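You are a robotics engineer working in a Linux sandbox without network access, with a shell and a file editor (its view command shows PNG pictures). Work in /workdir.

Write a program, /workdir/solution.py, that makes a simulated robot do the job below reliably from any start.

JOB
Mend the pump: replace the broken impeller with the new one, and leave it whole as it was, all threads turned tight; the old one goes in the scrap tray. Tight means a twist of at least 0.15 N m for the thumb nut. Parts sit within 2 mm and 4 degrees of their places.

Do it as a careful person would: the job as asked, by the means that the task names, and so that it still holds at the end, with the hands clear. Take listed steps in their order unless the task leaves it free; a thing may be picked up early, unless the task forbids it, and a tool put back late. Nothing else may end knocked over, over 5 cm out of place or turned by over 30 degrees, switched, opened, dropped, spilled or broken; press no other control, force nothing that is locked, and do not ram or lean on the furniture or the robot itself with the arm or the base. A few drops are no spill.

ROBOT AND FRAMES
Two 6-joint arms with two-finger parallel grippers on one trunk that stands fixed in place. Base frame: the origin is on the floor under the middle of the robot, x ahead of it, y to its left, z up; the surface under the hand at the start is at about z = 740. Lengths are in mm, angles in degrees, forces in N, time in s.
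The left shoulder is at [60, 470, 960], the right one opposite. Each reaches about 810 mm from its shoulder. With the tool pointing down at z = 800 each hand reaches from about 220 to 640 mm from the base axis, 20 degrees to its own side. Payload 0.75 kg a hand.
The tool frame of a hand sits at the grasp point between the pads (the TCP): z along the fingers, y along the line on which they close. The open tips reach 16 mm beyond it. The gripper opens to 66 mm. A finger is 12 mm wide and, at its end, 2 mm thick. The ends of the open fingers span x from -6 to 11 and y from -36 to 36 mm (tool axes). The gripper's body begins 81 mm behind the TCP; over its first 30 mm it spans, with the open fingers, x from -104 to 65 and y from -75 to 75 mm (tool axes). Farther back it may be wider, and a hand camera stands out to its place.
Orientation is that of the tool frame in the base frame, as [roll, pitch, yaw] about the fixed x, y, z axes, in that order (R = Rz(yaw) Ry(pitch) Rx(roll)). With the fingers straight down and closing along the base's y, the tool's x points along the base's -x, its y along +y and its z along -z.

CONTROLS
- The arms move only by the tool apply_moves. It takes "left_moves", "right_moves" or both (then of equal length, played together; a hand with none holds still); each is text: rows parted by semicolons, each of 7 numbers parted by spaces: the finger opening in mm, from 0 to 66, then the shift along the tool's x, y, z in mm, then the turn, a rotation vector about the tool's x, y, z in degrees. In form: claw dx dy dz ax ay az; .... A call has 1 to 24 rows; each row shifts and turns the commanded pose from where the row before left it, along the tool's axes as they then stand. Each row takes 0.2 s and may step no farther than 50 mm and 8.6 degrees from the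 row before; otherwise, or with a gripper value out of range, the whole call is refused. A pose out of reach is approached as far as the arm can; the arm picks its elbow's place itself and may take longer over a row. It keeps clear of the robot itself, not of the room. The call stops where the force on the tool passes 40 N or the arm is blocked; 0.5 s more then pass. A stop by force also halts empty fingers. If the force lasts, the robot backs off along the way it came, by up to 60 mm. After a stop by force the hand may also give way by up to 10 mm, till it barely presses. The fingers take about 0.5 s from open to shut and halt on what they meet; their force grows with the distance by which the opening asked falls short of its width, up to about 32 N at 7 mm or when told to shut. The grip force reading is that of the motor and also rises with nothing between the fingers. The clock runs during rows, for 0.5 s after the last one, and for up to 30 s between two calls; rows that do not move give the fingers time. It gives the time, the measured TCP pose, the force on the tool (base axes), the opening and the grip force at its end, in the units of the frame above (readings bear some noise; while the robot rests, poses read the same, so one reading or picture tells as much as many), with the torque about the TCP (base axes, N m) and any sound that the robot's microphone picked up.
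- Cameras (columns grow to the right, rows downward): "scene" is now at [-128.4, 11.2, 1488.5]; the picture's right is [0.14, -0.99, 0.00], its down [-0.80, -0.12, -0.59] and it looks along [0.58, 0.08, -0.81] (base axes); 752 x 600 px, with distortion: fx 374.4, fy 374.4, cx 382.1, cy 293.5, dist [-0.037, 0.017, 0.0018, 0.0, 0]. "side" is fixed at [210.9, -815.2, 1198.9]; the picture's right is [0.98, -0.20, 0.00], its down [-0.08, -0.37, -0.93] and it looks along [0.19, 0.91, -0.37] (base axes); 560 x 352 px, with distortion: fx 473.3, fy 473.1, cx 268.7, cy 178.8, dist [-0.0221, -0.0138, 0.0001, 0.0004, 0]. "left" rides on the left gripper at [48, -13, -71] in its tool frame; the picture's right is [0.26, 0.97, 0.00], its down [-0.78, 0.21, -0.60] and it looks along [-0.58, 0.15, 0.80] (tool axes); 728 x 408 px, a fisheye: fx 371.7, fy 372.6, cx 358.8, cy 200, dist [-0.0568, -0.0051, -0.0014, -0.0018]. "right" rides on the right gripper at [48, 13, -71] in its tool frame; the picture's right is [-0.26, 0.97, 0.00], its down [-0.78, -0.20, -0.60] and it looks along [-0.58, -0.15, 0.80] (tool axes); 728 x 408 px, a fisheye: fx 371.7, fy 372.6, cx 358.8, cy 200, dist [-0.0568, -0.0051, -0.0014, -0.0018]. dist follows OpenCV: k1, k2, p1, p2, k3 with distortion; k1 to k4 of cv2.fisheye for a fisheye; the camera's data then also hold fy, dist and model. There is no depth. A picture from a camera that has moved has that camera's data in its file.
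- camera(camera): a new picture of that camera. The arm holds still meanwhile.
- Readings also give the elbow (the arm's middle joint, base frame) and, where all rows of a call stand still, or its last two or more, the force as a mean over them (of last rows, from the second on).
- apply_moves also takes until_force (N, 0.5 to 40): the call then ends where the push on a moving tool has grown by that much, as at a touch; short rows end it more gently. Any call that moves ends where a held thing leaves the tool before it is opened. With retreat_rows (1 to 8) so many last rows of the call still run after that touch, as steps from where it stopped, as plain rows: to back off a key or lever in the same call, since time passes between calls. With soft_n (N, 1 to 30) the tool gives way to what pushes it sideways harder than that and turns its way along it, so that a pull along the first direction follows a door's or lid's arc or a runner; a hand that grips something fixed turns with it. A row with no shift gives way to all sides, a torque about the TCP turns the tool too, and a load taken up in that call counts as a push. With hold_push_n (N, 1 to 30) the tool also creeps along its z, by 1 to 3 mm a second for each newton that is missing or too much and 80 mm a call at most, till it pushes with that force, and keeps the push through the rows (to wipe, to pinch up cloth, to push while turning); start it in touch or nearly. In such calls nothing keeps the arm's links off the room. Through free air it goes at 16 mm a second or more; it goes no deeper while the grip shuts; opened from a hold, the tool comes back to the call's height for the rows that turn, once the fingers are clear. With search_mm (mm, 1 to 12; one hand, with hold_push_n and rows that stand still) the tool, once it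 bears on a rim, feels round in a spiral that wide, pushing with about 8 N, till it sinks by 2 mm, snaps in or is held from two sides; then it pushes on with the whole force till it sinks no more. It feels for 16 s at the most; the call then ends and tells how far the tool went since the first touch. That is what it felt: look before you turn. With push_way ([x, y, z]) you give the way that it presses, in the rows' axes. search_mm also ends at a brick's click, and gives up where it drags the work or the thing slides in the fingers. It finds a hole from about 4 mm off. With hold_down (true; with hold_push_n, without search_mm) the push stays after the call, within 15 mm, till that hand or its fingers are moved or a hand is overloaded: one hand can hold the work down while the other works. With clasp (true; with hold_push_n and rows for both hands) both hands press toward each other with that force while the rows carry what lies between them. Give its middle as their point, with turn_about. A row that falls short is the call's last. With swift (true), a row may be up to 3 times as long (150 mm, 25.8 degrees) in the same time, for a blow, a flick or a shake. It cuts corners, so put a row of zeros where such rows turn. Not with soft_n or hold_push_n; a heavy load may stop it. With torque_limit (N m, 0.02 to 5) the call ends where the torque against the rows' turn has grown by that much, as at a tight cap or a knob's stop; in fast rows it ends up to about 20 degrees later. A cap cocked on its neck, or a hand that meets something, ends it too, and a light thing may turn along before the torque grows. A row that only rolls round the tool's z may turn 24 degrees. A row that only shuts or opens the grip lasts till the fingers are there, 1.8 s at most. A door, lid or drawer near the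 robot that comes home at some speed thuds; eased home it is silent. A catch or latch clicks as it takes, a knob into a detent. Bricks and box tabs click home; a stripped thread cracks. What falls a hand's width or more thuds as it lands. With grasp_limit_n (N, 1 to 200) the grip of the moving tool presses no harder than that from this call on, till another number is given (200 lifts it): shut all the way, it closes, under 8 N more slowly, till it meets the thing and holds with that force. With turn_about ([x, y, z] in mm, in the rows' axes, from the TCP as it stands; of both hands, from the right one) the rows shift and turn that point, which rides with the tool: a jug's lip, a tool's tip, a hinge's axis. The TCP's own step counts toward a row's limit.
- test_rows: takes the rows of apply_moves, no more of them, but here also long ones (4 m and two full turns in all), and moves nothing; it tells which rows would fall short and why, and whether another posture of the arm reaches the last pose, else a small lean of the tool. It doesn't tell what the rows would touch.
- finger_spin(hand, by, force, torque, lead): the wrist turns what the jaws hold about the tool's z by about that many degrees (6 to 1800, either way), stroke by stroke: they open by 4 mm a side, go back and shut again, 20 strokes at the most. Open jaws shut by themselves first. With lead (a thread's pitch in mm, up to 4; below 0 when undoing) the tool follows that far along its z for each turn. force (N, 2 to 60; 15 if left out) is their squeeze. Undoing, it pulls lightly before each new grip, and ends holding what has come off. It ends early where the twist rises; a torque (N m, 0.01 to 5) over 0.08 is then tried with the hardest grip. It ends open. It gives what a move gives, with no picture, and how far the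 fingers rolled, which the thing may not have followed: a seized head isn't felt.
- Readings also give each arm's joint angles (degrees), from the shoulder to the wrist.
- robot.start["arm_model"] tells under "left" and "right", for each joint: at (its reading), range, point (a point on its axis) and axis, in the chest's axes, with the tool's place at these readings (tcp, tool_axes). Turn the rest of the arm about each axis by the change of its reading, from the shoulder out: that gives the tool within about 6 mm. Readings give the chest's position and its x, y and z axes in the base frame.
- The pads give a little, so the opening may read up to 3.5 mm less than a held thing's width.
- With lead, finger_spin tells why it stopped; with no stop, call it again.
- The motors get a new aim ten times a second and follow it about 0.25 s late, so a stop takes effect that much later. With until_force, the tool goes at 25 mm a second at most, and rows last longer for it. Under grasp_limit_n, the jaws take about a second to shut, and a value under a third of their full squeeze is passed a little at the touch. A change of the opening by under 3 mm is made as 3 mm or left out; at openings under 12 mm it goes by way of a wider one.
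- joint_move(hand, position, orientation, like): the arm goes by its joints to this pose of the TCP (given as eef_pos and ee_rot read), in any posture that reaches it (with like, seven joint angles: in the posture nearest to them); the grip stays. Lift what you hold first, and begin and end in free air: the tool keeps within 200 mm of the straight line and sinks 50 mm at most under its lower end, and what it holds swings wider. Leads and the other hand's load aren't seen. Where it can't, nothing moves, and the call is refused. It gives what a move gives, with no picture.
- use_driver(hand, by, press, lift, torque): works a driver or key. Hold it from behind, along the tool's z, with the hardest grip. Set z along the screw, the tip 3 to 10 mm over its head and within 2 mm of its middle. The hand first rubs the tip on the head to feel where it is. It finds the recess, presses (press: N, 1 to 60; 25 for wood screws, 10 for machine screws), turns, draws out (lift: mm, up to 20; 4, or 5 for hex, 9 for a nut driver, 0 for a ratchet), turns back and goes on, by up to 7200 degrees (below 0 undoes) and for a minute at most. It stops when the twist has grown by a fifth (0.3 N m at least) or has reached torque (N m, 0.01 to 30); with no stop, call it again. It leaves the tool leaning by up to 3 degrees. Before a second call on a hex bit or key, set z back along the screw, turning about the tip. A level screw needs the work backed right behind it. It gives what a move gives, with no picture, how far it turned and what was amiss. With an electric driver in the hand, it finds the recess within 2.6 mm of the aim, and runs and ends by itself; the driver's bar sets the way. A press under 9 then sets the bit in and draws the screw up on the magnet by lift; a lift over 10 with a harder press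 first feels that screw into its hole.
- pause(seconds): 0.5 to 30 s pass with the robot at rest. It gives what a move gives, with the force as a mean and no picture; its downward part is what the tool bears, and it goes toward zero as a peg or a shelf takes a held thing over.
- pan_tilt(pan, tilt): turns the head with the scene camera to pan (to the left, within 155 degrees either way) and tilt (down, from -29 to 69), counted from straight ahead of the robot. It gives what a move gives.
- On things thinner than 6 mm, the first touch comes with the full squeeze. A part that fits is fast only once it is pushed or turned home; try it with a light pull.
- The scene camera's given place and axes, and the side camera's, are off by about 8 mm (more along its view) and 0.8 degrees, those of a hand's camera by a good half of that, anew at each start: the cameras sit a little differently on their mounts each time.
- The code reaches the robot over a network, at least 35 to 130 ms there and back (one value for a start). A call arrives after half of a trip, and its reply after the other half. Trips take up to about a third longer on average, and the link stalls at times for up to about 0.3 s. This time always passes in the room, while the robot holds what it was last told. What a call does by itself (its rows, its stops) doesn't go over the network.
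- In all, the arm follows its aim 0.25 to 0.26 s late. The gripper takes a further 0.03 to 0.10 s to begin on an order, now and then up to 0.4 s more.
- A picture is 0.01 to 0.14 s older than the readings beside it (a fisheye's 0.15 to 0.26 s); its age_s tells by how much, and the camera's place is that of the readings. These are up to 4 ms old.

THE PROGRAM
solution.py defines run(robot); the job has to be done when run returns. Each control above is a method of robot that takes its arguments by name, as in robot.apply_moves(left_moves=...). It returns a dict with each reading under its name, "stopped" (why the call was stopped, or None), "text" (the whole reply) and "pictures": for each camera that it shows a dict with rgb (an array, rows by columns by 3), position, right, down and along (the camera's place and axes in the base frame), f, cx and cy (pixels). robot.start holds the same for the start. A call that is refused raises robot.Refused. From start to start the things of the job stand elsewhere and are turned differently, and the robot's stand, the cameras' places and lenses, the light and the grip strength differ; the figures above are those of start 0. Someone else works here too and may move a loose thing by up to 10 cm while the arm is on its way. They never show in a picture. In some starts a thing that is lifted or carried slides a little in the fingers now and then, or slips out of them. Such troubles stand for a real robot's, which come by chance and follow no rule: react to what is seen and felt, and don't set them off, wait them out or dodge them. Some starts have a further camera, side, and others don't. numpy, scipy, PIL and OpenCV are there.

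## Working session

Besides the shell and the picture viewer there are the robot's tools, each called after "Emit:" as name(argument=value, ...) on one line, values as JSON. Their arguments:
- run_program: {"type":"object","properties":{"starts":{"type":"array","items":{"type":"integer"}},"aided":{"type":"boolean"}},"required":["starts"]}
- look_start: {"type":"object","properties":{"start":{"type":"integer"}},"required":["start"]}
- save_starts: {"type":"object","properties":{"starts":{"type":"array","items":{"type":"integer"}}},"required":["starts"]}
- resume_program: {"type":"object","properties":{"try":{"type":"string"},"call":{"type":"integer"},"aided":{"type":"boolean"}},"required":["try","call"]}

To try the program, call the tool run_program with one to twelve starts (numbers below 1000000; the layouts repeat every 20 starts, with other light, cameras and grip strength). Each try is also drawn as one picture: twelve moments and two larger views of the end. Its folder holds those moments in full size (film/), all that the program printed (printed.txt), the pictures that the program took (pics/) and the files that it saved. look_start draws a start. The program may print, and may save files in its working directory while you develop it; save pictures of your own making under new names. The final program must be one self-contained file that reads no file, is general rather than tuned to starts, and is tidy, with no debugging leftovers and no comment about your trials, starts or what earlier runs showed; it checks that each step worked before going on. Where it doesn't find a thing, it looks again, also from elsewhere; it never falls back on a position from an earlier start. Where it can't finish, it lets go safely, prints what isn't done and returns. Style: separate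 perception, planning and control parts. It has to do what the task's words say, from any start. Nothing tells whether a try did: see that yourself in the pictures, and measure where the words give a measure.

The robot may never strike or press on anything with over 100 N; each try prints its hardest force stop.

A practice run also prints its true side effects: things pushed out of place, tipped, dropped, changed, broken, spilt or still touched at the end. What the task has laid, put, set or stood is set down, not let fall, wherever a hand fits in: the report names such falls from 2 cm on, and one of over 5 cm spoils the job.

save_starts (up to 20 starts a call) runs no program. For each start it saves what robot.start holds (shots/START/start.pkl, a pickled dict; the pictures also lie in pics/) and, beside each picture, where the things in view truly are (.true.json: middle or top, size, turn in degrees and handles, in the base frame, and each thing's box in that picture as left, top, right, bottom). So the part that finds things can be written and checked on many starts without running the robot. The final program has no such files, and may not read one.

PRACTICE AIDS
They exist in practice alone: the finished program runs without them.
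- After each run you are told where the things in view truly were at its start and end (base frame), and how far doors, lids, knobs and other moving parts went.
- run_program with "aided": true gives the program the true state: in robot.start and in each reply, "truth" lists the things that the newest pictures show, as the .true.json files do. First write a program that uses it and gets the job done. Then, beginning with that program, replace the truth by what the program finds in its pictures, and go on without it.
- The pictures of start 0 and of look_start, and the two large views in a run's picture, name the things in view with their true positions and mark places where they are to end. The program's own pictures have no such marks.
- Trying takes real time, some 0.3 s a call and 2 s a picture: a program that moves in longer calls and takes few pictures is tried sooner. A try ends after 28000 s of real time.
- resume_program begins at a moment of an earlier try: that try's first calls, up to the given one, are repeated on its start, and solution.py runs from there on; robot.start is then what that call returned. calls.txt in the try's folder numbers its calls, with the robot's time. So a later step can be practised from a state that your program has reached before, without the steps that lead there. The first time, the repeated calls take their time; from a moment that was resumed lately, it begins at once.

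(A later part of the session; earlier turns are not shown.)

```bash
cd /workdir && ls && wc -l src/*.py
```

```text
__pycache__
ckpt
dev
old
pics
runs
shots
solution.py
src
start0
view
  139 src/10_geometry.py
  208 src/20_shapes.py
  239 src/30_vision.py
   71 src/35_scene.py
   96 src/37_sight.py
  395 src/40_plan.py
  184 src/50_arm.py
  418 src/60_skills.py
  134 src/70_job.py
 1884 total
```

```bash
cd /workdir && cat src/10_geometry.py src/20_shapes.py
```

```text
"""Mend the pump: take off the thumb nuts and the cover, swap the impeller, and put it all together again.

Lengths are in mm and angles in degrees. Poses are 4 x 4 matrices.
"""
from functools import partial
from itertools import combinations

import cv2
import numpy as np
from numpy.linalg import inv, norm
from scipy.spatial.transform import Rotation

# ======================================================================================================
# Geometry
# ======================================================================================================

UP = np.array([0.0, 0.0, 1.0])
UPPER_ARM, FOREARM, HAND = 305.9, 300.0, 199.75


def pose(axes=None, origin=(0, 0, 0)):
    result = np.eye(4)
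    if axes is not None:
        result[:3, :3] = axes
    result[:3, 3] = origin
    return result


def shift(x, y, z):
    return pose(None, (x, y, z))


def turn(vector):
    return Rotation.from_rotvec(vector, degrees=True).as_matrix()


def turn_of(axes):
    return Rotation.from_matrix(axes).as_rotvec(degrees=True)


def about_z(angle):
    c, s = np.cos(np.radians(angle)), np.sin(np.radians(angle))
    return np.array([[c, -s, 0], [s, c, 0], [0, 0, 1.0]])


def about_y(angle):
    c, s = np.cos(np.radians(angle)), np.sin(np.radians(angle))
    return np.array([[c, 0, s], [0, 1.0, 0], [-s, 0, c]])


def step(six):
    """The pose that shifts by the first three numbers and turns by the last three."""
    return pose(turn(six[3:]), six[:3])


def step_of(frame):
    return np.r_[frame[:3, 3], turn_of(frame[:3, :3])]


def carry(frame, points):
    return np.asarray(points, float) @ frame[:3, :3].T + frame[:3, 3]


def wrap(angle):
    return (angle + 180.0) % 360.0 - 180.0


def bearing(vector):
    return np.degrees(np.arctan2(vector[1], vector[0]))


def polar(radius, angle, z=0.0):
    return np.array([radius * np.cos(np.radians(angle)), radius * np.sin(np.radians(angle)), z])


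def web(corners, count):
    """Points on all the lines between the corners."""
    shares = np.linspace(0, 1, count)[:, None]
    return np.vstack([a * shares + b * (1 - shares) for a, b in combinations(corners, 2)])


def upright(x, y, z, yaw=0.0):
    return pose(about_z(yaw), (x, y, z))


def standing(frame, z):
    """The frame set upright on the level z."""
    return upright(frame[0, 3], frame[1, 3], z, bearing(frame[:, 0]))


def resting(frame, z):
    """The frame set on the level z, and upright if it nearly is."""
    return standing(frame, z) if tilt_of(frame) < 30 else raised(frame, z - frame[2, 3])


def raised(frame, by):
    return shift(0, 0, by) @ frame


def apart(first, second):
    """How far two poses are from each other, seen from above."""
    return norm(first[:2, 3] - second[:2, 3])


def tilt_of(frame):
    return np.degrees(np.arccos(np.clip(frame[2, 2], -1, 1)))


def tool_axes(heading, lean=0.0):
    """Fingers down, the camera looking along the heading, and the tips swung that way by the lean."""
    return about_z(heading) @ about_y(-lean) @ np.diag([-1.0, 1.0, -1.0])


def heading_of(tool):
    return bearing(tool[:, 1]) - 90.0


def forward(joints, shoulder):
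    axes = about_z(joints[0]) @ about_y(joints[1])
    point = shoulder + axes[:, 2] * UPPER_ARM
    axes = axes @ about_y(joints[2])
    point = point + axes[:, 2] * FOREARM
    axes = axes @ about_z(joints[3]) @ about_y(joints[4]) @ about_z(joints[5])
    return pose(axes, point + axes[:, 2] * HAND)


def backward(tool, shoulder):
    """The joint angles, with the elbow up, that bring the tool to this pose."""
    wrist = tool[:3, 3] - tool[:3, 2] * HAND - shoulder
    elbow = np.arccos(np.clip((wrist @ wrist - UPPER_ARM ** 2 - FOREARM ** 2) / (2 * UPPER_ARM * FOREARM), -1, 1))
    lift = np.arctan2(norm(wrist[:2]), wrist[2]) - np.arctan2(FOREARM * np.sin(elbow),
                                                              UPPER_ARM + FOREARM * np.cos(elbow))
    swing = np.arctan2(wrist[1], wrist[0])
    rest = (about_z(np.degrees(swing)) @ about_y(np.degrees(lift + elbow))).T @ tool[:3, :3]
    bend = 1.0 if rest[0, 2] >= 0 else -1.0
    return np.degrees([swing, lift, elbow, np.arctan2(bend * rest[1, 2], bend * rest[0, 2]),
                       bend * np.arccos(np.clip(rest[2, 2], -1, 1)), np.arctan2(bend * rest[2, 1], -bend * rest[2, 0])])


# ======================================================================================================
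# Perception: the shapes of the parts
# ======================================================================================================

TABLE = 740.0
STUDS = [polar(52.0, angle) for angle in (90.0, 205.0, 335.0)]
FLANGE = 68.0
IMPELLER_SEAT = 71.0
NUT_SEAT = 73.0
NUT_HEIGHT = 36.0
ON_SIDE, ON_HEAD = pose(about_y(81), (-20, 0, 8)), pose(about_y(180), (0, 0, NUT_HEIGHT))
PLATE_TOP = 14.5
BOARD_FLOOR = 6.0
BOARD_PEGS = [(x, -100.0, 0.0) for x in (-55.0, 0.0, 55.0)]
TRAY_FLOOR = 4.0
LEAD, THREAD = 0.8, 2200.0
TIGHT = 0.15


class Shape:
    """The edges of a rigid thing in its own frame, and the upright cylinders that hide them."""

    def __init__(self):
        self.points = np.zeros((0, 3))
        self.tangents = np.zeros((0, 3))
        self.facing = np.zeros((0, 3))
        self.barrels = []
        self.solids = []
        self.swept = []

    def _add(self, points, tangents, facing=None):
        self.points = np.vstack([self.points, points])
        self.tangents = np.vstack([self.tangents, tangents])
        self.facing = np.vstack([self.facing, np.zeros_like(points) if facing is None else facing])
        return self

    def ring(self, radius, z, centre=(0, 0), span=(0.0, 360.0), pitch=2.0, near_side=False):
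        count = max(3, int(np.radians(span[1] - span[0]) * radius / pitch))
        angles = np.radians(span[0] + (np.arange(count) + 0.5) / count * (span[1] - span[0]))
        out = np.c_[np.cos(angles), np.sin(angles), np.zeros(count)]
        return self._add(out * radius + (centre[0], centre[1], z), np.cross(UP, out), out if near_side else None)

    def line(self, start, end, pitch=2.0, near_side=False):
        start, end = np.array(start, float), np.array(end, float)
        count = max(2, int(norm(end - start) / pitch))
        along = np.tile((end - start) / norm(end - start), (count, 1))
        points = start + ((np.arange(count) + 0.5) / count)[:, None] * (end - start)
        return self._add(points, along, np.cross(along, UP) if near_side else None)

    def oblong(self, half_x, half_y, corner, z, pitch=5.0, near_side=False):
        for quarter in range(4):
            a, b = (half_x, half_y) if quarter % 2 == 0 else (half_y, half_x)
            axes = about_z(90 * quarter)
            self.line(axes @ (a, corner - b, z), axes @ (a, b - corner, z), pitch, near_side)
            if corner > 0:
                self.ring(corner, z, axes @ (a - corner, b - corner, 0), (90 * quarter, 90 * quarter + 90),
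                          pitch, near_side)
        return self

    def barrel(self, radius, low, high, centre=(0, 0), pitch=2.0):
        """An upright cylinder whose two outlines count as edges."""
        self.barrels.append((centre[0], centre[1], radius, low, high, pitch))
        return self

    def solid(self, radius, low, high, centre=(0, 0)):
        self.solids.append((centre[0], centre[1], radius, low, high))
        return self

    def plus(self, other, frame, edges=True):
        """This shape together with another that stands upright at the frame; without edges it only hides."""
        both = Shape()._add(self.points, self.tangents, self.facing)
        both.barrels, both.solids = list(self.barrels), list(self.solids)
        x, y, z = frame[:3, 3]
        for a, b, radius, low, high in other.solids:
            both.solid(radius, low + z, high + z, carry(frame, (a, b, 0)))
        if edges:
            axes = frame[:3, :3].T
            both._add(carry(frame, other.points), other.tangents @ axes, other.facing @ axes)
            for a, b, radius, low, high, pitch in other.barrels:
                both.barrel(radius, low + z, high + z, carry(frame, (a, b, 0)), pitch)
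        return both

    def hulls(self):
        return [np.array([polar(radius + 1, angle, z) + (x, y, 0) for angle in range(0, 360, 30) for z in (low, high)])
                for x, y, radius, low, high in self.solids + self.swept]

    def clearance(self, points):
        """How near the points come to the solids, which are taken to reach all the way down."""
        x, y, radius, _, high = np.array(self.solids).T
        beside, above = np.hypot(points[:, :1] - x, points[:, 1:2] - y) - radius, points[:, 2:] - high
        return np.where((beside > 0) & (above > 0), np.hypot(beside, above), np.maximum(beside, above)).min()

    def hides(self, points, eye):
        hidden = np.zeros(len(points), bool)
        way = eye - points
        rise = np.where(np.abs(way[:, 2]) < 1e-6, 1e-6, way[:, 2])
        flat = (way[:, :2] ** 2).sum(1) + 1e-9
        for x, y, radius, low, high in self.solids:
            a, b = (low + 0.3 - points[:, 2]) / rise, (high - 0.3 - points[:, 2]) / rise
            enter, leave = np.clip(np.minimum(a, b), 0, 1), np.clip(np.maximum(a, b), 0, 1)
            offset = points[:, :2] - (x, y)
            nearest = np.clip(-(offset * way[:, :2]).sum(1) / flat, enter, leave)
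            hidden |= (leave > enter) & (norm(offset + nearest[:, None] * way[:, :2], axis=1) < radius - 0.3)
        return hidden

    def edges(self, eye):
        """The edge points that can be seen from the eye, with their tangents."""
        way = eye - self.points
        shown = ~self.facing.any(axis=1) | ((way * self.facing).sum(1) > 0.12 * norm(way, axis=1))
        points, tangents = [self.points[shown]], [self.tangents[shown]]
        for x, y, radius, low, high, pitch in self.barrels:
            towards = eye[:2] - (x, y)
            if norm(towards) < 1.5 * radius:
                continue
            spread = np.degrees(np.arccos(radius / norm(towards)))
            count = max(2, int((high - low) / pitch))
            heights = low + (np.arange(count) + 0.5) / count * (high - low)
            for side in (-1, 1):
                points.append(polar(radius, bearing(towards) + side * spread) + (x, y, 0) + np.outer(heights, UP))
                tangents.append(np.tile(side * UP, (count, 1)))
        points, tangents = np.vstack(points), np.vstack(tangents)
        shown = ~self.hides(points, eye)
        return points[shown], tangents[shown]


def nut_shape():
    nut = Shape().ring(11.7, NUT_HEIGHT).barrel(11.9, 25, 35).barrel(5.85, 4, 22).ring(8.1, 1.4, pitch=1.5)
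    return nut.solid(11.7, 24, NUT_HEIGHT).solid(5.85, 0, 24.6).solid(8.1, 0, 1.4)


def ear(shape, stud, radius, z, taper, length):
    """Adds the outline of a lug round a stud."""
    angle = bearing(stud)
    shape.ring(radius, z, stud, (angle - 75, angle + 75), 1.5).solid(radius - 0.4, z - 5, z - 0.5, stud)
    shape.solid(radius, z - 5, z - 0.5, 0.78 * stud)
    for side in (-1, 1):
        start = stud + polar(radius, angle + side * (90 - taper), z)
        shape.line(start, start + polar(length, angle + side * (180 - taper)), 1.5)


def cover_shape():
    cover = Shape().ring(17.05, 55).ring(13.9, 55).barrel(17.05, 38, 53).ring(34, 27, pitch=4).ring(37.05, 24, pitch=3)
    cover.solid(17, 20, 55).solid(34, 0, 27).solid(37, 0, 24)
    for radius in (42, 52, 60):
        cover.solid(10.5, 4, 24, polar(radius, 34))
    for stud in STUDS:
        ear(cover, stud, 9.05, 5.0, 11.3, 13)
        cover.ring(2.85, 5.0, stud, pitch=1.2)
    return cover


def base_shape():
    base = Shape().oblong(74.4, 64.4, 8.3, PLATE_TOP).oblong(75.2, 65.1, 8.3, 7.5, near_side=True)
    return base.solid(41.5, 62, FLANGE + 1).solid(38, 14, 62)


def motor_shape():
    motor = base_shape()
    for first, last in ((90, 205), (205, 335), (335, 450)):
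        motor.ring(41.8, 69.3, span=(first + 17, last - 17))
    for stud in STUDS:
        ear(motor, stud, 8.85, 69.3, 6.8, 11)
        motor.barrel(2.4, 72, 86, stud).solid(2.4, FLANGE, 88, stud)
    return motor


def impeller_shape(vanes):
    impeller = Shape().ring(21, 2, pitch=1.5).ring(6.1, 22, pitch=1).ring(7, 20.9, pitch=1).barrel(7, 14, 20.5, pitch=1)
    for angle in vanes:
        axes = about_z(angle)
        for side in (-1.3, 1.3):
            impeller.line(axes @ (8, side, 12.9), axes @ (22.5, side, 12.9), 1.3)
            impeller.line(axes @ (23, side, 3), axes @ (23, side, 12.5), 2)
        impeller.line(axes @ (23, -1, 12.9), axes @ (23, 1, 12.9), 0.6)
        for radius in np.arange(8, 22.1, 2):
            impeller.solid(1.5, 2, 12.9, axes @ (radius, 0, 0))
    impeller.swept.append((0, 0, 22, 0, 13))
    return impeller.solid(7, 0, 21).solid(6, 0, 22).solid(21, 0, 2)


def finger_shape(gap):
    """The outlines of both fingers as the hand's camera sees them."""
    fingers = Shape()
    for side in (-1, 1):
        def at(x, y, z):
            return x, side * (y + gap / 2), z
        fingers.line(at(8.9, 3.1, 14.4), at(17.4, 21.0, -27.4), pitch=1.8)
        fingers.line(at(4.7, 0.0, 16.2), at(-0.6, 0.0, 16.2), pitch=0.7)
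        fingers.line(at(-1.8, 0.1, 14.6), at(-18.3, 4.7, -31.3), pitch=1.7)
    return fingers


def finger_hulls(gap):
    """Convex pieces that together cover the fingers."""
    wedge = [(8.5, 0, 16.2), (8.5, 2.3, 16.2), (-1.2, 0, 16.2), (-1.2, 2.3, 16.2),
             (19.6, 4, -38), (19.6, 25.7, -38), (-26, 6.8, -52), (-20, 25, -38)]
    heel = [(x, y, z) for x, z in ((19, -36), (25, -43), (28, -52), (27, -62), (0, -66), (-26, -52))
            for y in (4, 30)]
    return [np.array(piece) * (1, side, 1) + (0, side * gap / 2, 0) for piece in (wedge, heel) for side in (-1, 1)]


NUT, COVER, BASE, MOTOR = nut_shape(), cover_shape(), base_shape(), motor_shape()
OLD_IMPELLER, NEW_IMPELLER = impeller_shape((180, 270)), impeller_shape((0, 90, 180, 270))
STUD = Shape().barrel(2.4, 2, 13, pitch=0.8)
TRAY = Shape().oblong(75, 60, 8, 30).oblong(74, 59, 8, 0, near_side=True)
BOARD = Shape().oblong(105, 150, 0, 9, pitch=8).oblong(105, 150, 0, 0, pitch=8, near_side=True)
```

```bash
cd /workdir && cat src/30_vision.py src/35_scene.py src/37_sight.py
```

```text
# ======================================================================================================
# Perception: pictures, and fitting shapes to their edges
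# ======================================================================================================


class View:
    """One picture with its lens and the camera's pose."""

    def __init__(self, picture):
        self.rgb = picture["rgb"]
        self.size = np.array(self.rgb.shape[1::-1])
        self.image = cv2.GaussianBlur(self.rgb.astype(np.float32), (0, 0), 0.7)
        axes = np.column_stack([picture["right"], picture["down"], picture["along"]])
        self.camera = pose(Rotation.from_matrix(axes).as_matrix(), picture["position"])
        self.focal = np.array([picture["f"], picture.get("fy", picture["f"])], float)
        self.centre = np.array([picture["cx"], picture["cy"]], float)
        self.fisheye = picture.get("model") == "fisheye"
        self.dist = np.array(picture.get("dist", np.zeros(5)), float)
        self.blind = np.zeros(self.rgb.shape[:2], np.uint8)
        if self.fisheye:
            rows, columns = np.indices(self.blind.shape)
            self.blind[np.hypot(columns - self.centre[0], rows - self.centre[1]) > 0.94 * self.focal[0]] = 1

    def project(self, points):
        """Pixels of points that are given in the camera's frame."""
        k = self.dist
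        if self.fisheye:
            radius = np.hypot(points[..., 0], points[..., 1]) + 1e-9
            angle = np.minimum(np.arctan2(radius, points[..., 2]), 1.5)
            a = angle * angle
            bent = angle * (1 + a * (k[0] + a * (k[1] + a * (k[2] + a * k[3]))))
            return points[..., :2] * (bent / radius)[..., None] * self.focal + self.centre
        depth = np.maximum(points[..., 2], 1e-3)
        x, y = points[..., 0] / depth, points[..., 1] / depth
        a = x * x + y * y
        gain = 1 + a * (k[0] + a * (k[1] + a * k[4]))
        bent = np.stack([x * gain + 2 * k[2] * x * y + k[3] * (a + 2 * x * x),
                         y * gain + k[2] * (a + 2 * y * y) + 2 * k[3] * x * y], -1)
        return bent * self.focal + self.centre

    def pixels(self, points):
        return self.project(carry(inv(self.camera), points))

    def on_level(self, pixels, z):
        """Where the rays of these pixels meet the level z."""
        lens = np.array([[self.focal[0], 0, self.centre[0]], [0, self.focal[1], self.centre[1]], [0, 0, 1]])
        straighten = cv2.fisheye.undistortPoints if self.fisheye else cv2.undistortPoints
        flat = straighten(np.array(pixels, float).reshape(-1, 1, 2), lens, self.dist).reshape(-1, 2)
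        rays = np.c_[flat, np.ones(len(flat))] @ self.camera[:3, :3].T
        return self.camera[:3, 3] + rays * ((z - self.camera[2, 3]) / rays[:, 2:])

    def sample(self, field, pixels):
        cells = np.clip(np.rint(pixels), 0, self.size - 1).astype(int)
        return field[cells[..., 1], cells[..., 0]]

    def shows(self, pixels):
        inside = ((pixels > 3) & (pixels < self.size - 4)).all(axis=-1)
        return inside & (self.sample(self.blind, pixels) == 0)

    def cover_up(self, hulls, margin=3):
        """Leaves out the part of the picture behind these convex bodies, given in the camera's frame."""
        covered = np.zeros_like(self.blind)
        for corners in hulls:
            cv2.fillConvexPoly(covered, cv2.convexHull(np.rint(self.project(web(corners, 5))).astype(np.int32)), 1)
        self.blind |= cv2.dilate(covered, np.ones((2 * margin + 1, 2 * margin + 1)))

    def outline(self, shape, frame):
        """The shape's edge points in sight, their pixels and their normals in the picture."""
        local = inv(self.camera) @ frame
        points, tangents = shape.edges(inv(local)[:3, 3])
        pixels = self.project(carry(local, points))
        along = self.project(carry(local, points + 0.1 * tangents)) - pixels
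        along /= norm(along, axis=1)[:, None] + 1e-12
        return points, pixels, np.c_[along[:, 1], -along[:, 0]]

    def nearest_edges(self, pixels, normals, reach):
        """How far along each normal the likeliest edge lies, and whether there is one."""
        offsets = np.arange(-reach - 1, reach + 1.01, 0.5)
        across = pixels[:, None] + offsets[None, :, None] * normals[:, None]
        along = np.c_[-normals[:, 1], normals[:, 0]][:, None]
        profile = 0.0
        for slide in (-1.5, 0.0, 1.5):
            at = (across + slide * along).astype(np.float32)
            profile += cv2.remap(self.image, at[..., 0], at[..., 1], cv2.INTER_LINEAR,
                                 borderMode=cv2.BORDER_REPLICATE) / 3
        slope = norm(profile[:, 2:] - profile[:, :-2], axis=2)
        offsets = offsets[1:-1]
        peak = np.zeros(slope.shape, bool)
        peak[:, 1:-1] = (slope[:, 1:-1] >= slope[:, :-2]) & (slope[:, 1:-1] > slope[:, 2:])
        merit = np.sqrt(slope) * peak * np.exp(-0.5 * (offsets / (0.7 * reach)) ** 2)
        best, each = np.clip(merit.argmax(1), 1, len(offsets) - 2), np.arange(len(pixels))
        before, top, after = slope[each, best - 1], slope[each, best], slope[each, best + 1]
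        distance = offsets[best] + 0.25 * np.clip((before - after) / (before - 2 * top + after - 1e-6), -1, 1)
        return distance, (merit.max(1) > 0) & (top > 4.0)

    def slopes(self):
        """The strength and direction of the edge at each pixel."""
        dx, dy = cv2.Sobel(self.image, -1, 1, 0) / 8, cv2.Sobel(self.image, -1, 0, 1) / 8
        channel = (dx ** 2 + dy ** 2).argmax(2)[..., None]
        dx, dy = np.take_along_axis(dx, channel, 2)[..., 0], np.take_along_axis(dy, channel, 2)[..., 0]
        return np.hypot(dx, dy), np.arctan2(dy, dx)

    def edge_fields(self, blurs):
        """For each blur, how much of an edge there is near each pixel in each of eight directions."""
        strength, direction = self.slopes()
        strength = strength / (strength + 5) * (self.blind == 0)
        maps = [(strength * np.cos(direction - k * np.pi / 8) ** 12).astype(np.float32) for k in range(8)]
        for blur in blurs:
            fields = np.stack([cv2.GaussianBlur(cv2.dilate(m, np.ones((blur, blur))), (0, 0), blur / 2) for m in maps])
            fields[:, self.blind > 0] = fields[:, [0, -1], :] = fields[:, :, [0, -1]] = 1.3 * fields.mean()
            yield fields

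    def agreement(self, fields, points, normals):
        """How well each set of points (in the camera's frame) lies on edges with these normals."""
        bins = np.rint(np.arctan2(normals[:, 1], normals[:, 0]) / np.pi * 8).astype(int) % 8
        cells = np.clip(np.rint(self.project(points)), 0, self.size - 1).astype(int)
        return fields[bins, cells[..., 1], cells[..., 0]].mean(-1)


class Fit:
    """Where a shape was found, which share of its edge points agree, and how many of them were in sight."""

    def __init__(self, frame, share=0.0, count=0, spread=None):
        self.frame, self.share, self.count = frame, share, count
        self.spread = np.eye(6) * 1e6 if spread is None else spread

    def good(self, share=0.5, count=40):
        return self.share >= share and self.count >= count


def refine(view, shape, frame, doubt, expected=None, reaches=(6, 4, 3, 2, 2)):
    """Draws the shape onto the edges near it. Doubt is the covariance of a step from the expected pose."""
    expected = frame if expected is None else expected
    stiffness = inv(doubt)
    fit = Fit(frame)
    for reach in reaches:
        points, pixels, normals = view.outline(shape, frame)
        seen = view.shows(pixels)
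        if seen.sum() < 12:
            return Fit(frame)
        points, pixels, normals = points[seen], pixels[seen], normals[seen]
        distance, found = view.nearest_edges(pixels, normals, reach)
        local = inv(view.camera) @ frame
        slopes = np.stack([((view.project(carry(local @ step(0.01 * axis), points)) - pixels) * normals).sum(1)
                           for axis in np.eye(6)], 1) / 0.01
        strayed = step_of(inv(expected) @ frame)
        change = np.zeros(6)
        for _ in range(5):
            weights = 0.5 * found / (1 + ((distance - slopes @ change) / (reach / 3)) ** 2) ** 2
            system = (slopes.T * weights) @ slopes + stiffness
            change = np.linalg.solve(system, (slopes.T * weights) @ distance - stiffness @ strayed)
        frame = frame @ step(change)
        fit = Fit(frame, np.mean(found & (np.abs(distance - slopes @ change) < 0.9)), len(points), inv(system))
    return fit


def search(view, shape, frame, doubt, samples=1000):
    """The pose, within the doubt, at which the shape lies best on the picture's edges."""
    points, _, normals = view.outline(shape, frame)
    if len(points) < 12:
        return frame
    stride = max(1, len(points) // 250)
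    points, normals = points[::stride], normals[::stride]
    local, random = inv(view.camera) @ frame, np.random.default_rng(0)
    middle, spread = np.zeros(6), doubt
    for fields in view.edge_fields((11, 9, 7, 5, 3, 3)):
        steps = random.multivariate_normal(middle, spread, samples)
        steps[0] = middle
        moved = points @ turn(steps[:, 3:]).transpose(0, 2, 1) + steps[:, None, :3]
        best = steps[np.argsort(-view.agreement(fields, carry(local, moved), normals))[:samples // 40]]
        middle, spread = best.mean(0), 1.5 * np.cov(best.T) + 1e-4 * doubt
    return frame @ step(best[0])


def hunt(view, shape, around, radius, yaws=(0,), keep=6, rest=np.eye(4)):
    """Fits of the shape on the level of a pose, within the radius of it and turned by one of the yaws; best first.

    The rest is the shape's pose over its spot on that level.
    """
    pitch = 2.0 * norm(around[:3, 3] - view.camera[:3, 3]) / view.focal[0]
    pitch, fields = max(pitch, radius / 45), next(view.edge_fields((3 + 2 * int(radius / 45 / pitch),)))
    fields -= 0.7 * fields.mean(0)
    line = np.arange(-radius, radius + pitch / 2, pitch)
    grid = np.stack(np.meshgrid(line, line, [0.0]), -1).reshape(-1, 3)
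    grid = grid[norm(grid, axis=1) <= radius]
    tiles, trials = np.rint(grid / (20 * pitch)), []
    for tile in np.unique(tiles, axis=0):
        offsets = grid[(tiles == tile).all(1)]
        middle = offsets.mean(0)
        for yaw in yaws:
            frame = pose(about_z(yaw) @ around[:3, :3], around[:3, 3] + middle) @ rest
            points, _, normals = view.outline(shape, frame)
            stride = len(points) // 130 + 1
            moved = carry(frame, points[::stride]) + (offsets - middle)[:, None]
            scores = view.agreement(fields, carry(inv(view.camera), moved), normals[::stride])
            trials.append((scores.max(), shift(*offsets[scores.argmax()] - middle) @ frame))
    trials.sort(key=lambda trial: -trial[0])
    doubt = passed_on(doubt_of(2 * pitch, pitch, 0.7, 4), np.eye(4), rest)
    fits = [refine(view, shape, frame, doubt, reaches=(4, 3, 2, 2)) for _, frame in trials[:keep]]
    return sorted(fits, key=lambda fit: -fit.share)


def doubt_of(sideways, height, tilt, yaw):
    return np.diag(np.square([sideways, sideways, height, tilt, tilt, yaw], dtype=float))


def passed_on(doubt, source, frame):
    """What the doubt about a step of the source means for a thing at the frame that rides on it."""
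    local = inv(source) @ frame
    slopes = np.stack([step_of(inv(local) @ step(0.01 * axis) @ local) for axis in np.eye(6)], 1) / 0.01
    return slopes @ doubt @ slopes.T


def locate(view, shape, frame, doubt, enough=0.55):
    """Fits the shape where it is expected, and searches round about if that does not convince."""
    fit = refine(view, shape, frame, doubt)
    if fit.share < enough:
        other = refine(view, shape, search(view, shape, frame, doubt), doubt, frame)
        if other.share > fit.share:
            fit = other
    return fit


def find_fingers(view, tool, gap):
    """The tool's pose in the picture, from the outlines of the dark fingers."""
    shape = finger_shape(gap)
    points, pixels, normals = view.outline(shape, tool)
    local = inv(view.camera) @ tool
    middles = view.project(carry(local, np.outer(np.sign(points[:, 1]), (0, gap / 2 + 3, 0)) + (4, 0, 0)))
    outward = normals * np.sign(((pixels - middles) * normals).sum(1))[:, None]
    light = cv2.GaussianBlur(np.log(view.image.mean(2) + 10), (0, 0), 1.5)
    across, along = np.arange(-12, 12.1, 0.75), np.arange(-16, 16.1, 2.0)
    shifts = np.stack(np.meshgrid(across, across, along), -1).reshape(-1, 3)
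    tried = view.project(carry(local, points)[None] + shifts[:, None])
    contrast = view.sample(light, tried + 2 * outward) - view.sample(light, tried - 2 * outward)
    best = shifts[np.clip(contrast, -0.5, 0.7).mean(1).argmax()]
    return refine(view, shape, view.camera @ shift(*best) @ local, doubt_of(10, 10, 0.3, 0.3), tool)


# ======================================================================================================
# Perception: the table as the head's camera shows it
# ======================================================================================================

GRID = np.stack(np.meshgrid(np.arange(180.0, 801, 3), np.arange(-600.0, 601, 3), [TABLE], indexing="ij"), -1)[:, :, 0]


def newest(found, known):
    return known if found is None else found


class Scene:
    """Finds things on the table, to within a centimetre or two. The slip corrects the camera's given place."""

    def __init__(self, picture, slip):
        self.view = View(picture)
        self.view.camera = shift(*slip) @ self.view.camera
        self.ground = self.view.pixels(GRID)
        middle = self.view.sample(self.view.image, self.ground[40:120, 100:300]).reshape(-1, 3)
        greyest = middle[np.argsort(np.ptp(middle, axis=1) / (middle.mean(1) + 1))[:len(middle) // 2]]
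        cast = np.median(greyest / (greyest.mean(1)[:, None] + 1), axis=0)
        hue, saturation, value = cv2.split(cv2.cvtColor((self.view.image / cast).astype(np.float32), cv2.COLOR_RGB2HSV))
        self.red = (np.abs(wrap(hue)) < 14) & (saturation > 0.33) & (value > 45)
        self.brown = (np.abs(hue - 30) < 14) & (saturation > 0.25) & (value > 45)

    def patches(self, colour, level, least, most):
        """The middles of the patches of a colour that lie over the table, by their area in square mm."""
        count, labels = cv2.connectedComponents(cv2.morphologyEx(colour.astype(np.uint8), cv2.MORPH_OPEN, np.ones((3, 3))))
        points = GRID + (0, 0, level)
        pixels = self.view.pixels(points)
        labels = self.view.sample(labels, pixels) * self.view.shows(pixels)
        areas = 9 * np.bincount(labels.ravel(), minlength=count)
        return [points[labels == k].mean(0) * (1, 1, 0) + TABLE * UP
                for k in np.argsort(-areas) if k and least < areas[k] < most]

    def best(self, shape, middles, radius, yaws, share):
        fits = [hunt(self.view, shape, shift(*middle), radius, yaws)[0] for middle in middles]
        fits = [fit for fit in fits if fit.good(share, 20)]
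        return standing(max(fits, key=lambda fit: fit.share).frame, middles[0][2]) if fits else None

    def tray(self):
        return self.best(TRAY, self.patches(self.red, 18, 5000, 35000)[:2], 45, range(-180, 0, 5), 0.45)

    def board(self):
        return self.best(BOARD, self.patches(self.brown, 6, 15000, 90000)[:3], 70, range(-180, 0, 3), 0.45)

    def nuts(self, level):
        return self.patches(self.red, level + 28, 150, 2200)

    def closed_pump(self, shape):
        middles = [sum(three) / 3 - sum(STUDS) / 3 for three in combinations(self.nuts(NUT_SEAT), 3)
                   if all(abs(norm(a - b) - 90) < 17 for a, b in combinations(three, 2))]
        return self.best(shape, middles[:5], 20, range(0, 360, 5), 0.4)

    def candidates(self, part, around):
        """Likely places of a part that was last known at a pose, best first."""
        if part.shape is NUT:
            frames = sorted((shift(*middle) for middle in self.nuts(0)), key=partial(apart, around))
            return [frame for frame in frames if apart(frame, around) < 250]
        yaws = np.arange(0, part.period, 10 if part.period > 90 else 30) if part.period else (0,)
        return [fit.frame for fit in hunt(self.view, part.shape, around, 175, yaws)]

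    def room(self):
        """For each point of the grid, how far it is to the nearest edge in the picture."""
        strength = self.view.slopes()[0] / (self.view.image.mean(2) + 20)
        busy = self.view.sample(cv2.dilate(strength, np.ones((2, 2))), self.ground) > 0.055
        _, labels, sizes, _ = cv2.connectedComponentsWithStats(np.uint8(busy | ~self.view.shows(self.ground)))
        free = (labels == 0) | (sizes[labels, cv2.CC_STAT_AREA] < 25)
        return 3 * cv2.distanceTransform(np.uint8(free), cv2.DIST_L2, 5)


# ======================================================================================================
# Perception: the parts as a hand's camera shows them
# ======================================================================================================


def see_pump(view, shape, expected):
    """Fits the pump near its expected place, and failing that, farther round about."""
    near = passed_on(doubt_of(2, 2, 1, 1), view.camera, expected) + doubt_of(1.5, 1, 0.1, 1.5)
    fit = locate(view, shape, expected, near)
    for radius in (35, 120):
        if fit.share < 0.45:
            guess = hunt(view, shape, expected, radius, range(-radius // 3, radius // 3 + 1, 6))[0].frame
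            wide = passed_on(doubt_of(5, 5, 2.5, 2.5), view.camera, guess) + doubt_of(4, 2, 0.1, 3)
            fit = max(fit, locate(view, shape, guess, wide, 0.65), key=lambda fit: fit.share * fit.good(0))
    return fit


def see_standing(view, part, expected, radius):
    """Fits a part that stands as expected, within the radius of that place."""
    doubt = part.doubt(3, 1.5, 0.7, 4)
    fit = refine(view, part.shape, expected, doubt)
    if fit.share < 0.65 or radius > 10:
        for guess in hunt(view, part.shape, expected, radius, part.yaws, 4)[:2]:
            fit = max(fit, locate(view, part.shape, guess.frame, doubt, 0.65), key=lambda fit: fit.share * fit.good(0))
    return fit


def see_any_way(view, part, spot, radius):
    """Fits a part that rests within the radius of a spot, in whichever way it can rest."""
    rests = [(np.eye(4), part.yaws)] + [(ON_SIDE, range(0, 360, 10)), (ON_HEAD, (0,))] * (part.shape is NUT)
    fits = [locate(view, part.shape, guess.frame, passed_on(doubt_of(3, 1.5, 1, 5), np.eye(4), rest), 0.65)
            for rest, yaws in rests for guess in hunt(view, part.shape, spot, radius, yaws, 8, rest)[:2]]
    return [fit for fit in fits if fit.good(0.62)]


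def see_seated(view, part, shape, seat):
    """Fits a part on its studs or shaft, where it may stand somewhat higher or lower than expected."""
    doubt = part.doubt(0.7, 1.5, 0.5, 2)
    fits = [refine(view, shape, raised(seat, part.rise + by), doubt) for by in (0, -1.5, 1.5, 3)]
    if max(fit.share for fit in fits) < 0.55:
        fits.append(locate(view, shape, raised(seat, 3), part.doubt(1.5, 4, 1, 4)))
    return max(fits, key=lambda fit: fit.share)


def see_held(view, part, tool):
    """Fits a part between the fingers, where it may have slid or swung along the pads."""
    expected = tool @ part.held
    for play in (1, 3):
        slides = np.diag(np.square([1.5 * play, 0.7, 1.5 * play, 1.2, 3 * play, 0.01]))
        doubt = passed_on(slides, tool @ shift(*PINCH), expected) + part.doubt(0.1, 0.1, 0.1, 2 * play)
        fit = locate(view, part.shape, expected, doubt, 0.7)
        if fit.good():
            break
    return fit


class Calibration:
    """A Kalman filter over the joint offsets of both arms and the pump's place, fed by sightings of the pump."""

    def __init__(self, arms):
        self.arms = arms
        self.doubt = np.diag(np.square([1, 1, 1, 2.5, 2.5, 2.5] * 2 + [12, 12, 5]))

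    def forget_pump(self):
        self.doubt[12:, 12:] += np.diag(np.square([40, 40, 15]))

    def learn(self, arm, view, fit, pump):
        """Corrects the arms, the view and the fit, and gives the pump's new place."""
        first = 6 * self.arms.index(arm)
        slots = np.r_[first:first + 6, 12:15]
        local, joints, middle = inv(view.camera) @ fit.frame, arm.joints, shift(0, 0, 100)

        def mismatch(state):
            seen = forward(joints + state[:6], arm.shoulder) @ arm.mount @ local
            return step_of(inv(upright(state[6], state[7], TABLE, state[8]) @ middle) @ seen @ middle)

        self.doubt += np.diag(np.square([0.03] * 12 + [0.5, 0.5, 0.3]))
        prior = np.r_[self.arms[0].offsets, self.arms[1].offsets, pump[:2, 3], bearing(pump[:, 0])]
        state = prior.copy()
        for attempt in range(4):
            error = mismatch(state[slots])
            slopes = np.zeros((6, 15))
            slopes[:, slots] = np.stack([mismatch(state[slots] + 0.01 * axis) - error for axis in np.eye(9)], 1) / 0.01
            weights = inv(slopes @ self.doubt @ slopes.T + doubt_of(1.0, 1.0, 0.35, 0.3) + fit.spread)
            if attempt == 0 and error @ weights @ error > 30:
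                self.forget_pump()
                continue
            gain = self.doubt @ slopes.T @ weights
            state = prior - gain @ (error + slopes @ (prior - state))
        self.doubt -= gain @ slopes @ self.doubt
        self.arms[0].offsets, self.arms[1].offsets = state[:6], state[6:12]
        view.camera = arm.tool @ arm.mount
        fit.frame = view.camera @ local
        return upright(state[12], state[13], TABLE, state[14])
```

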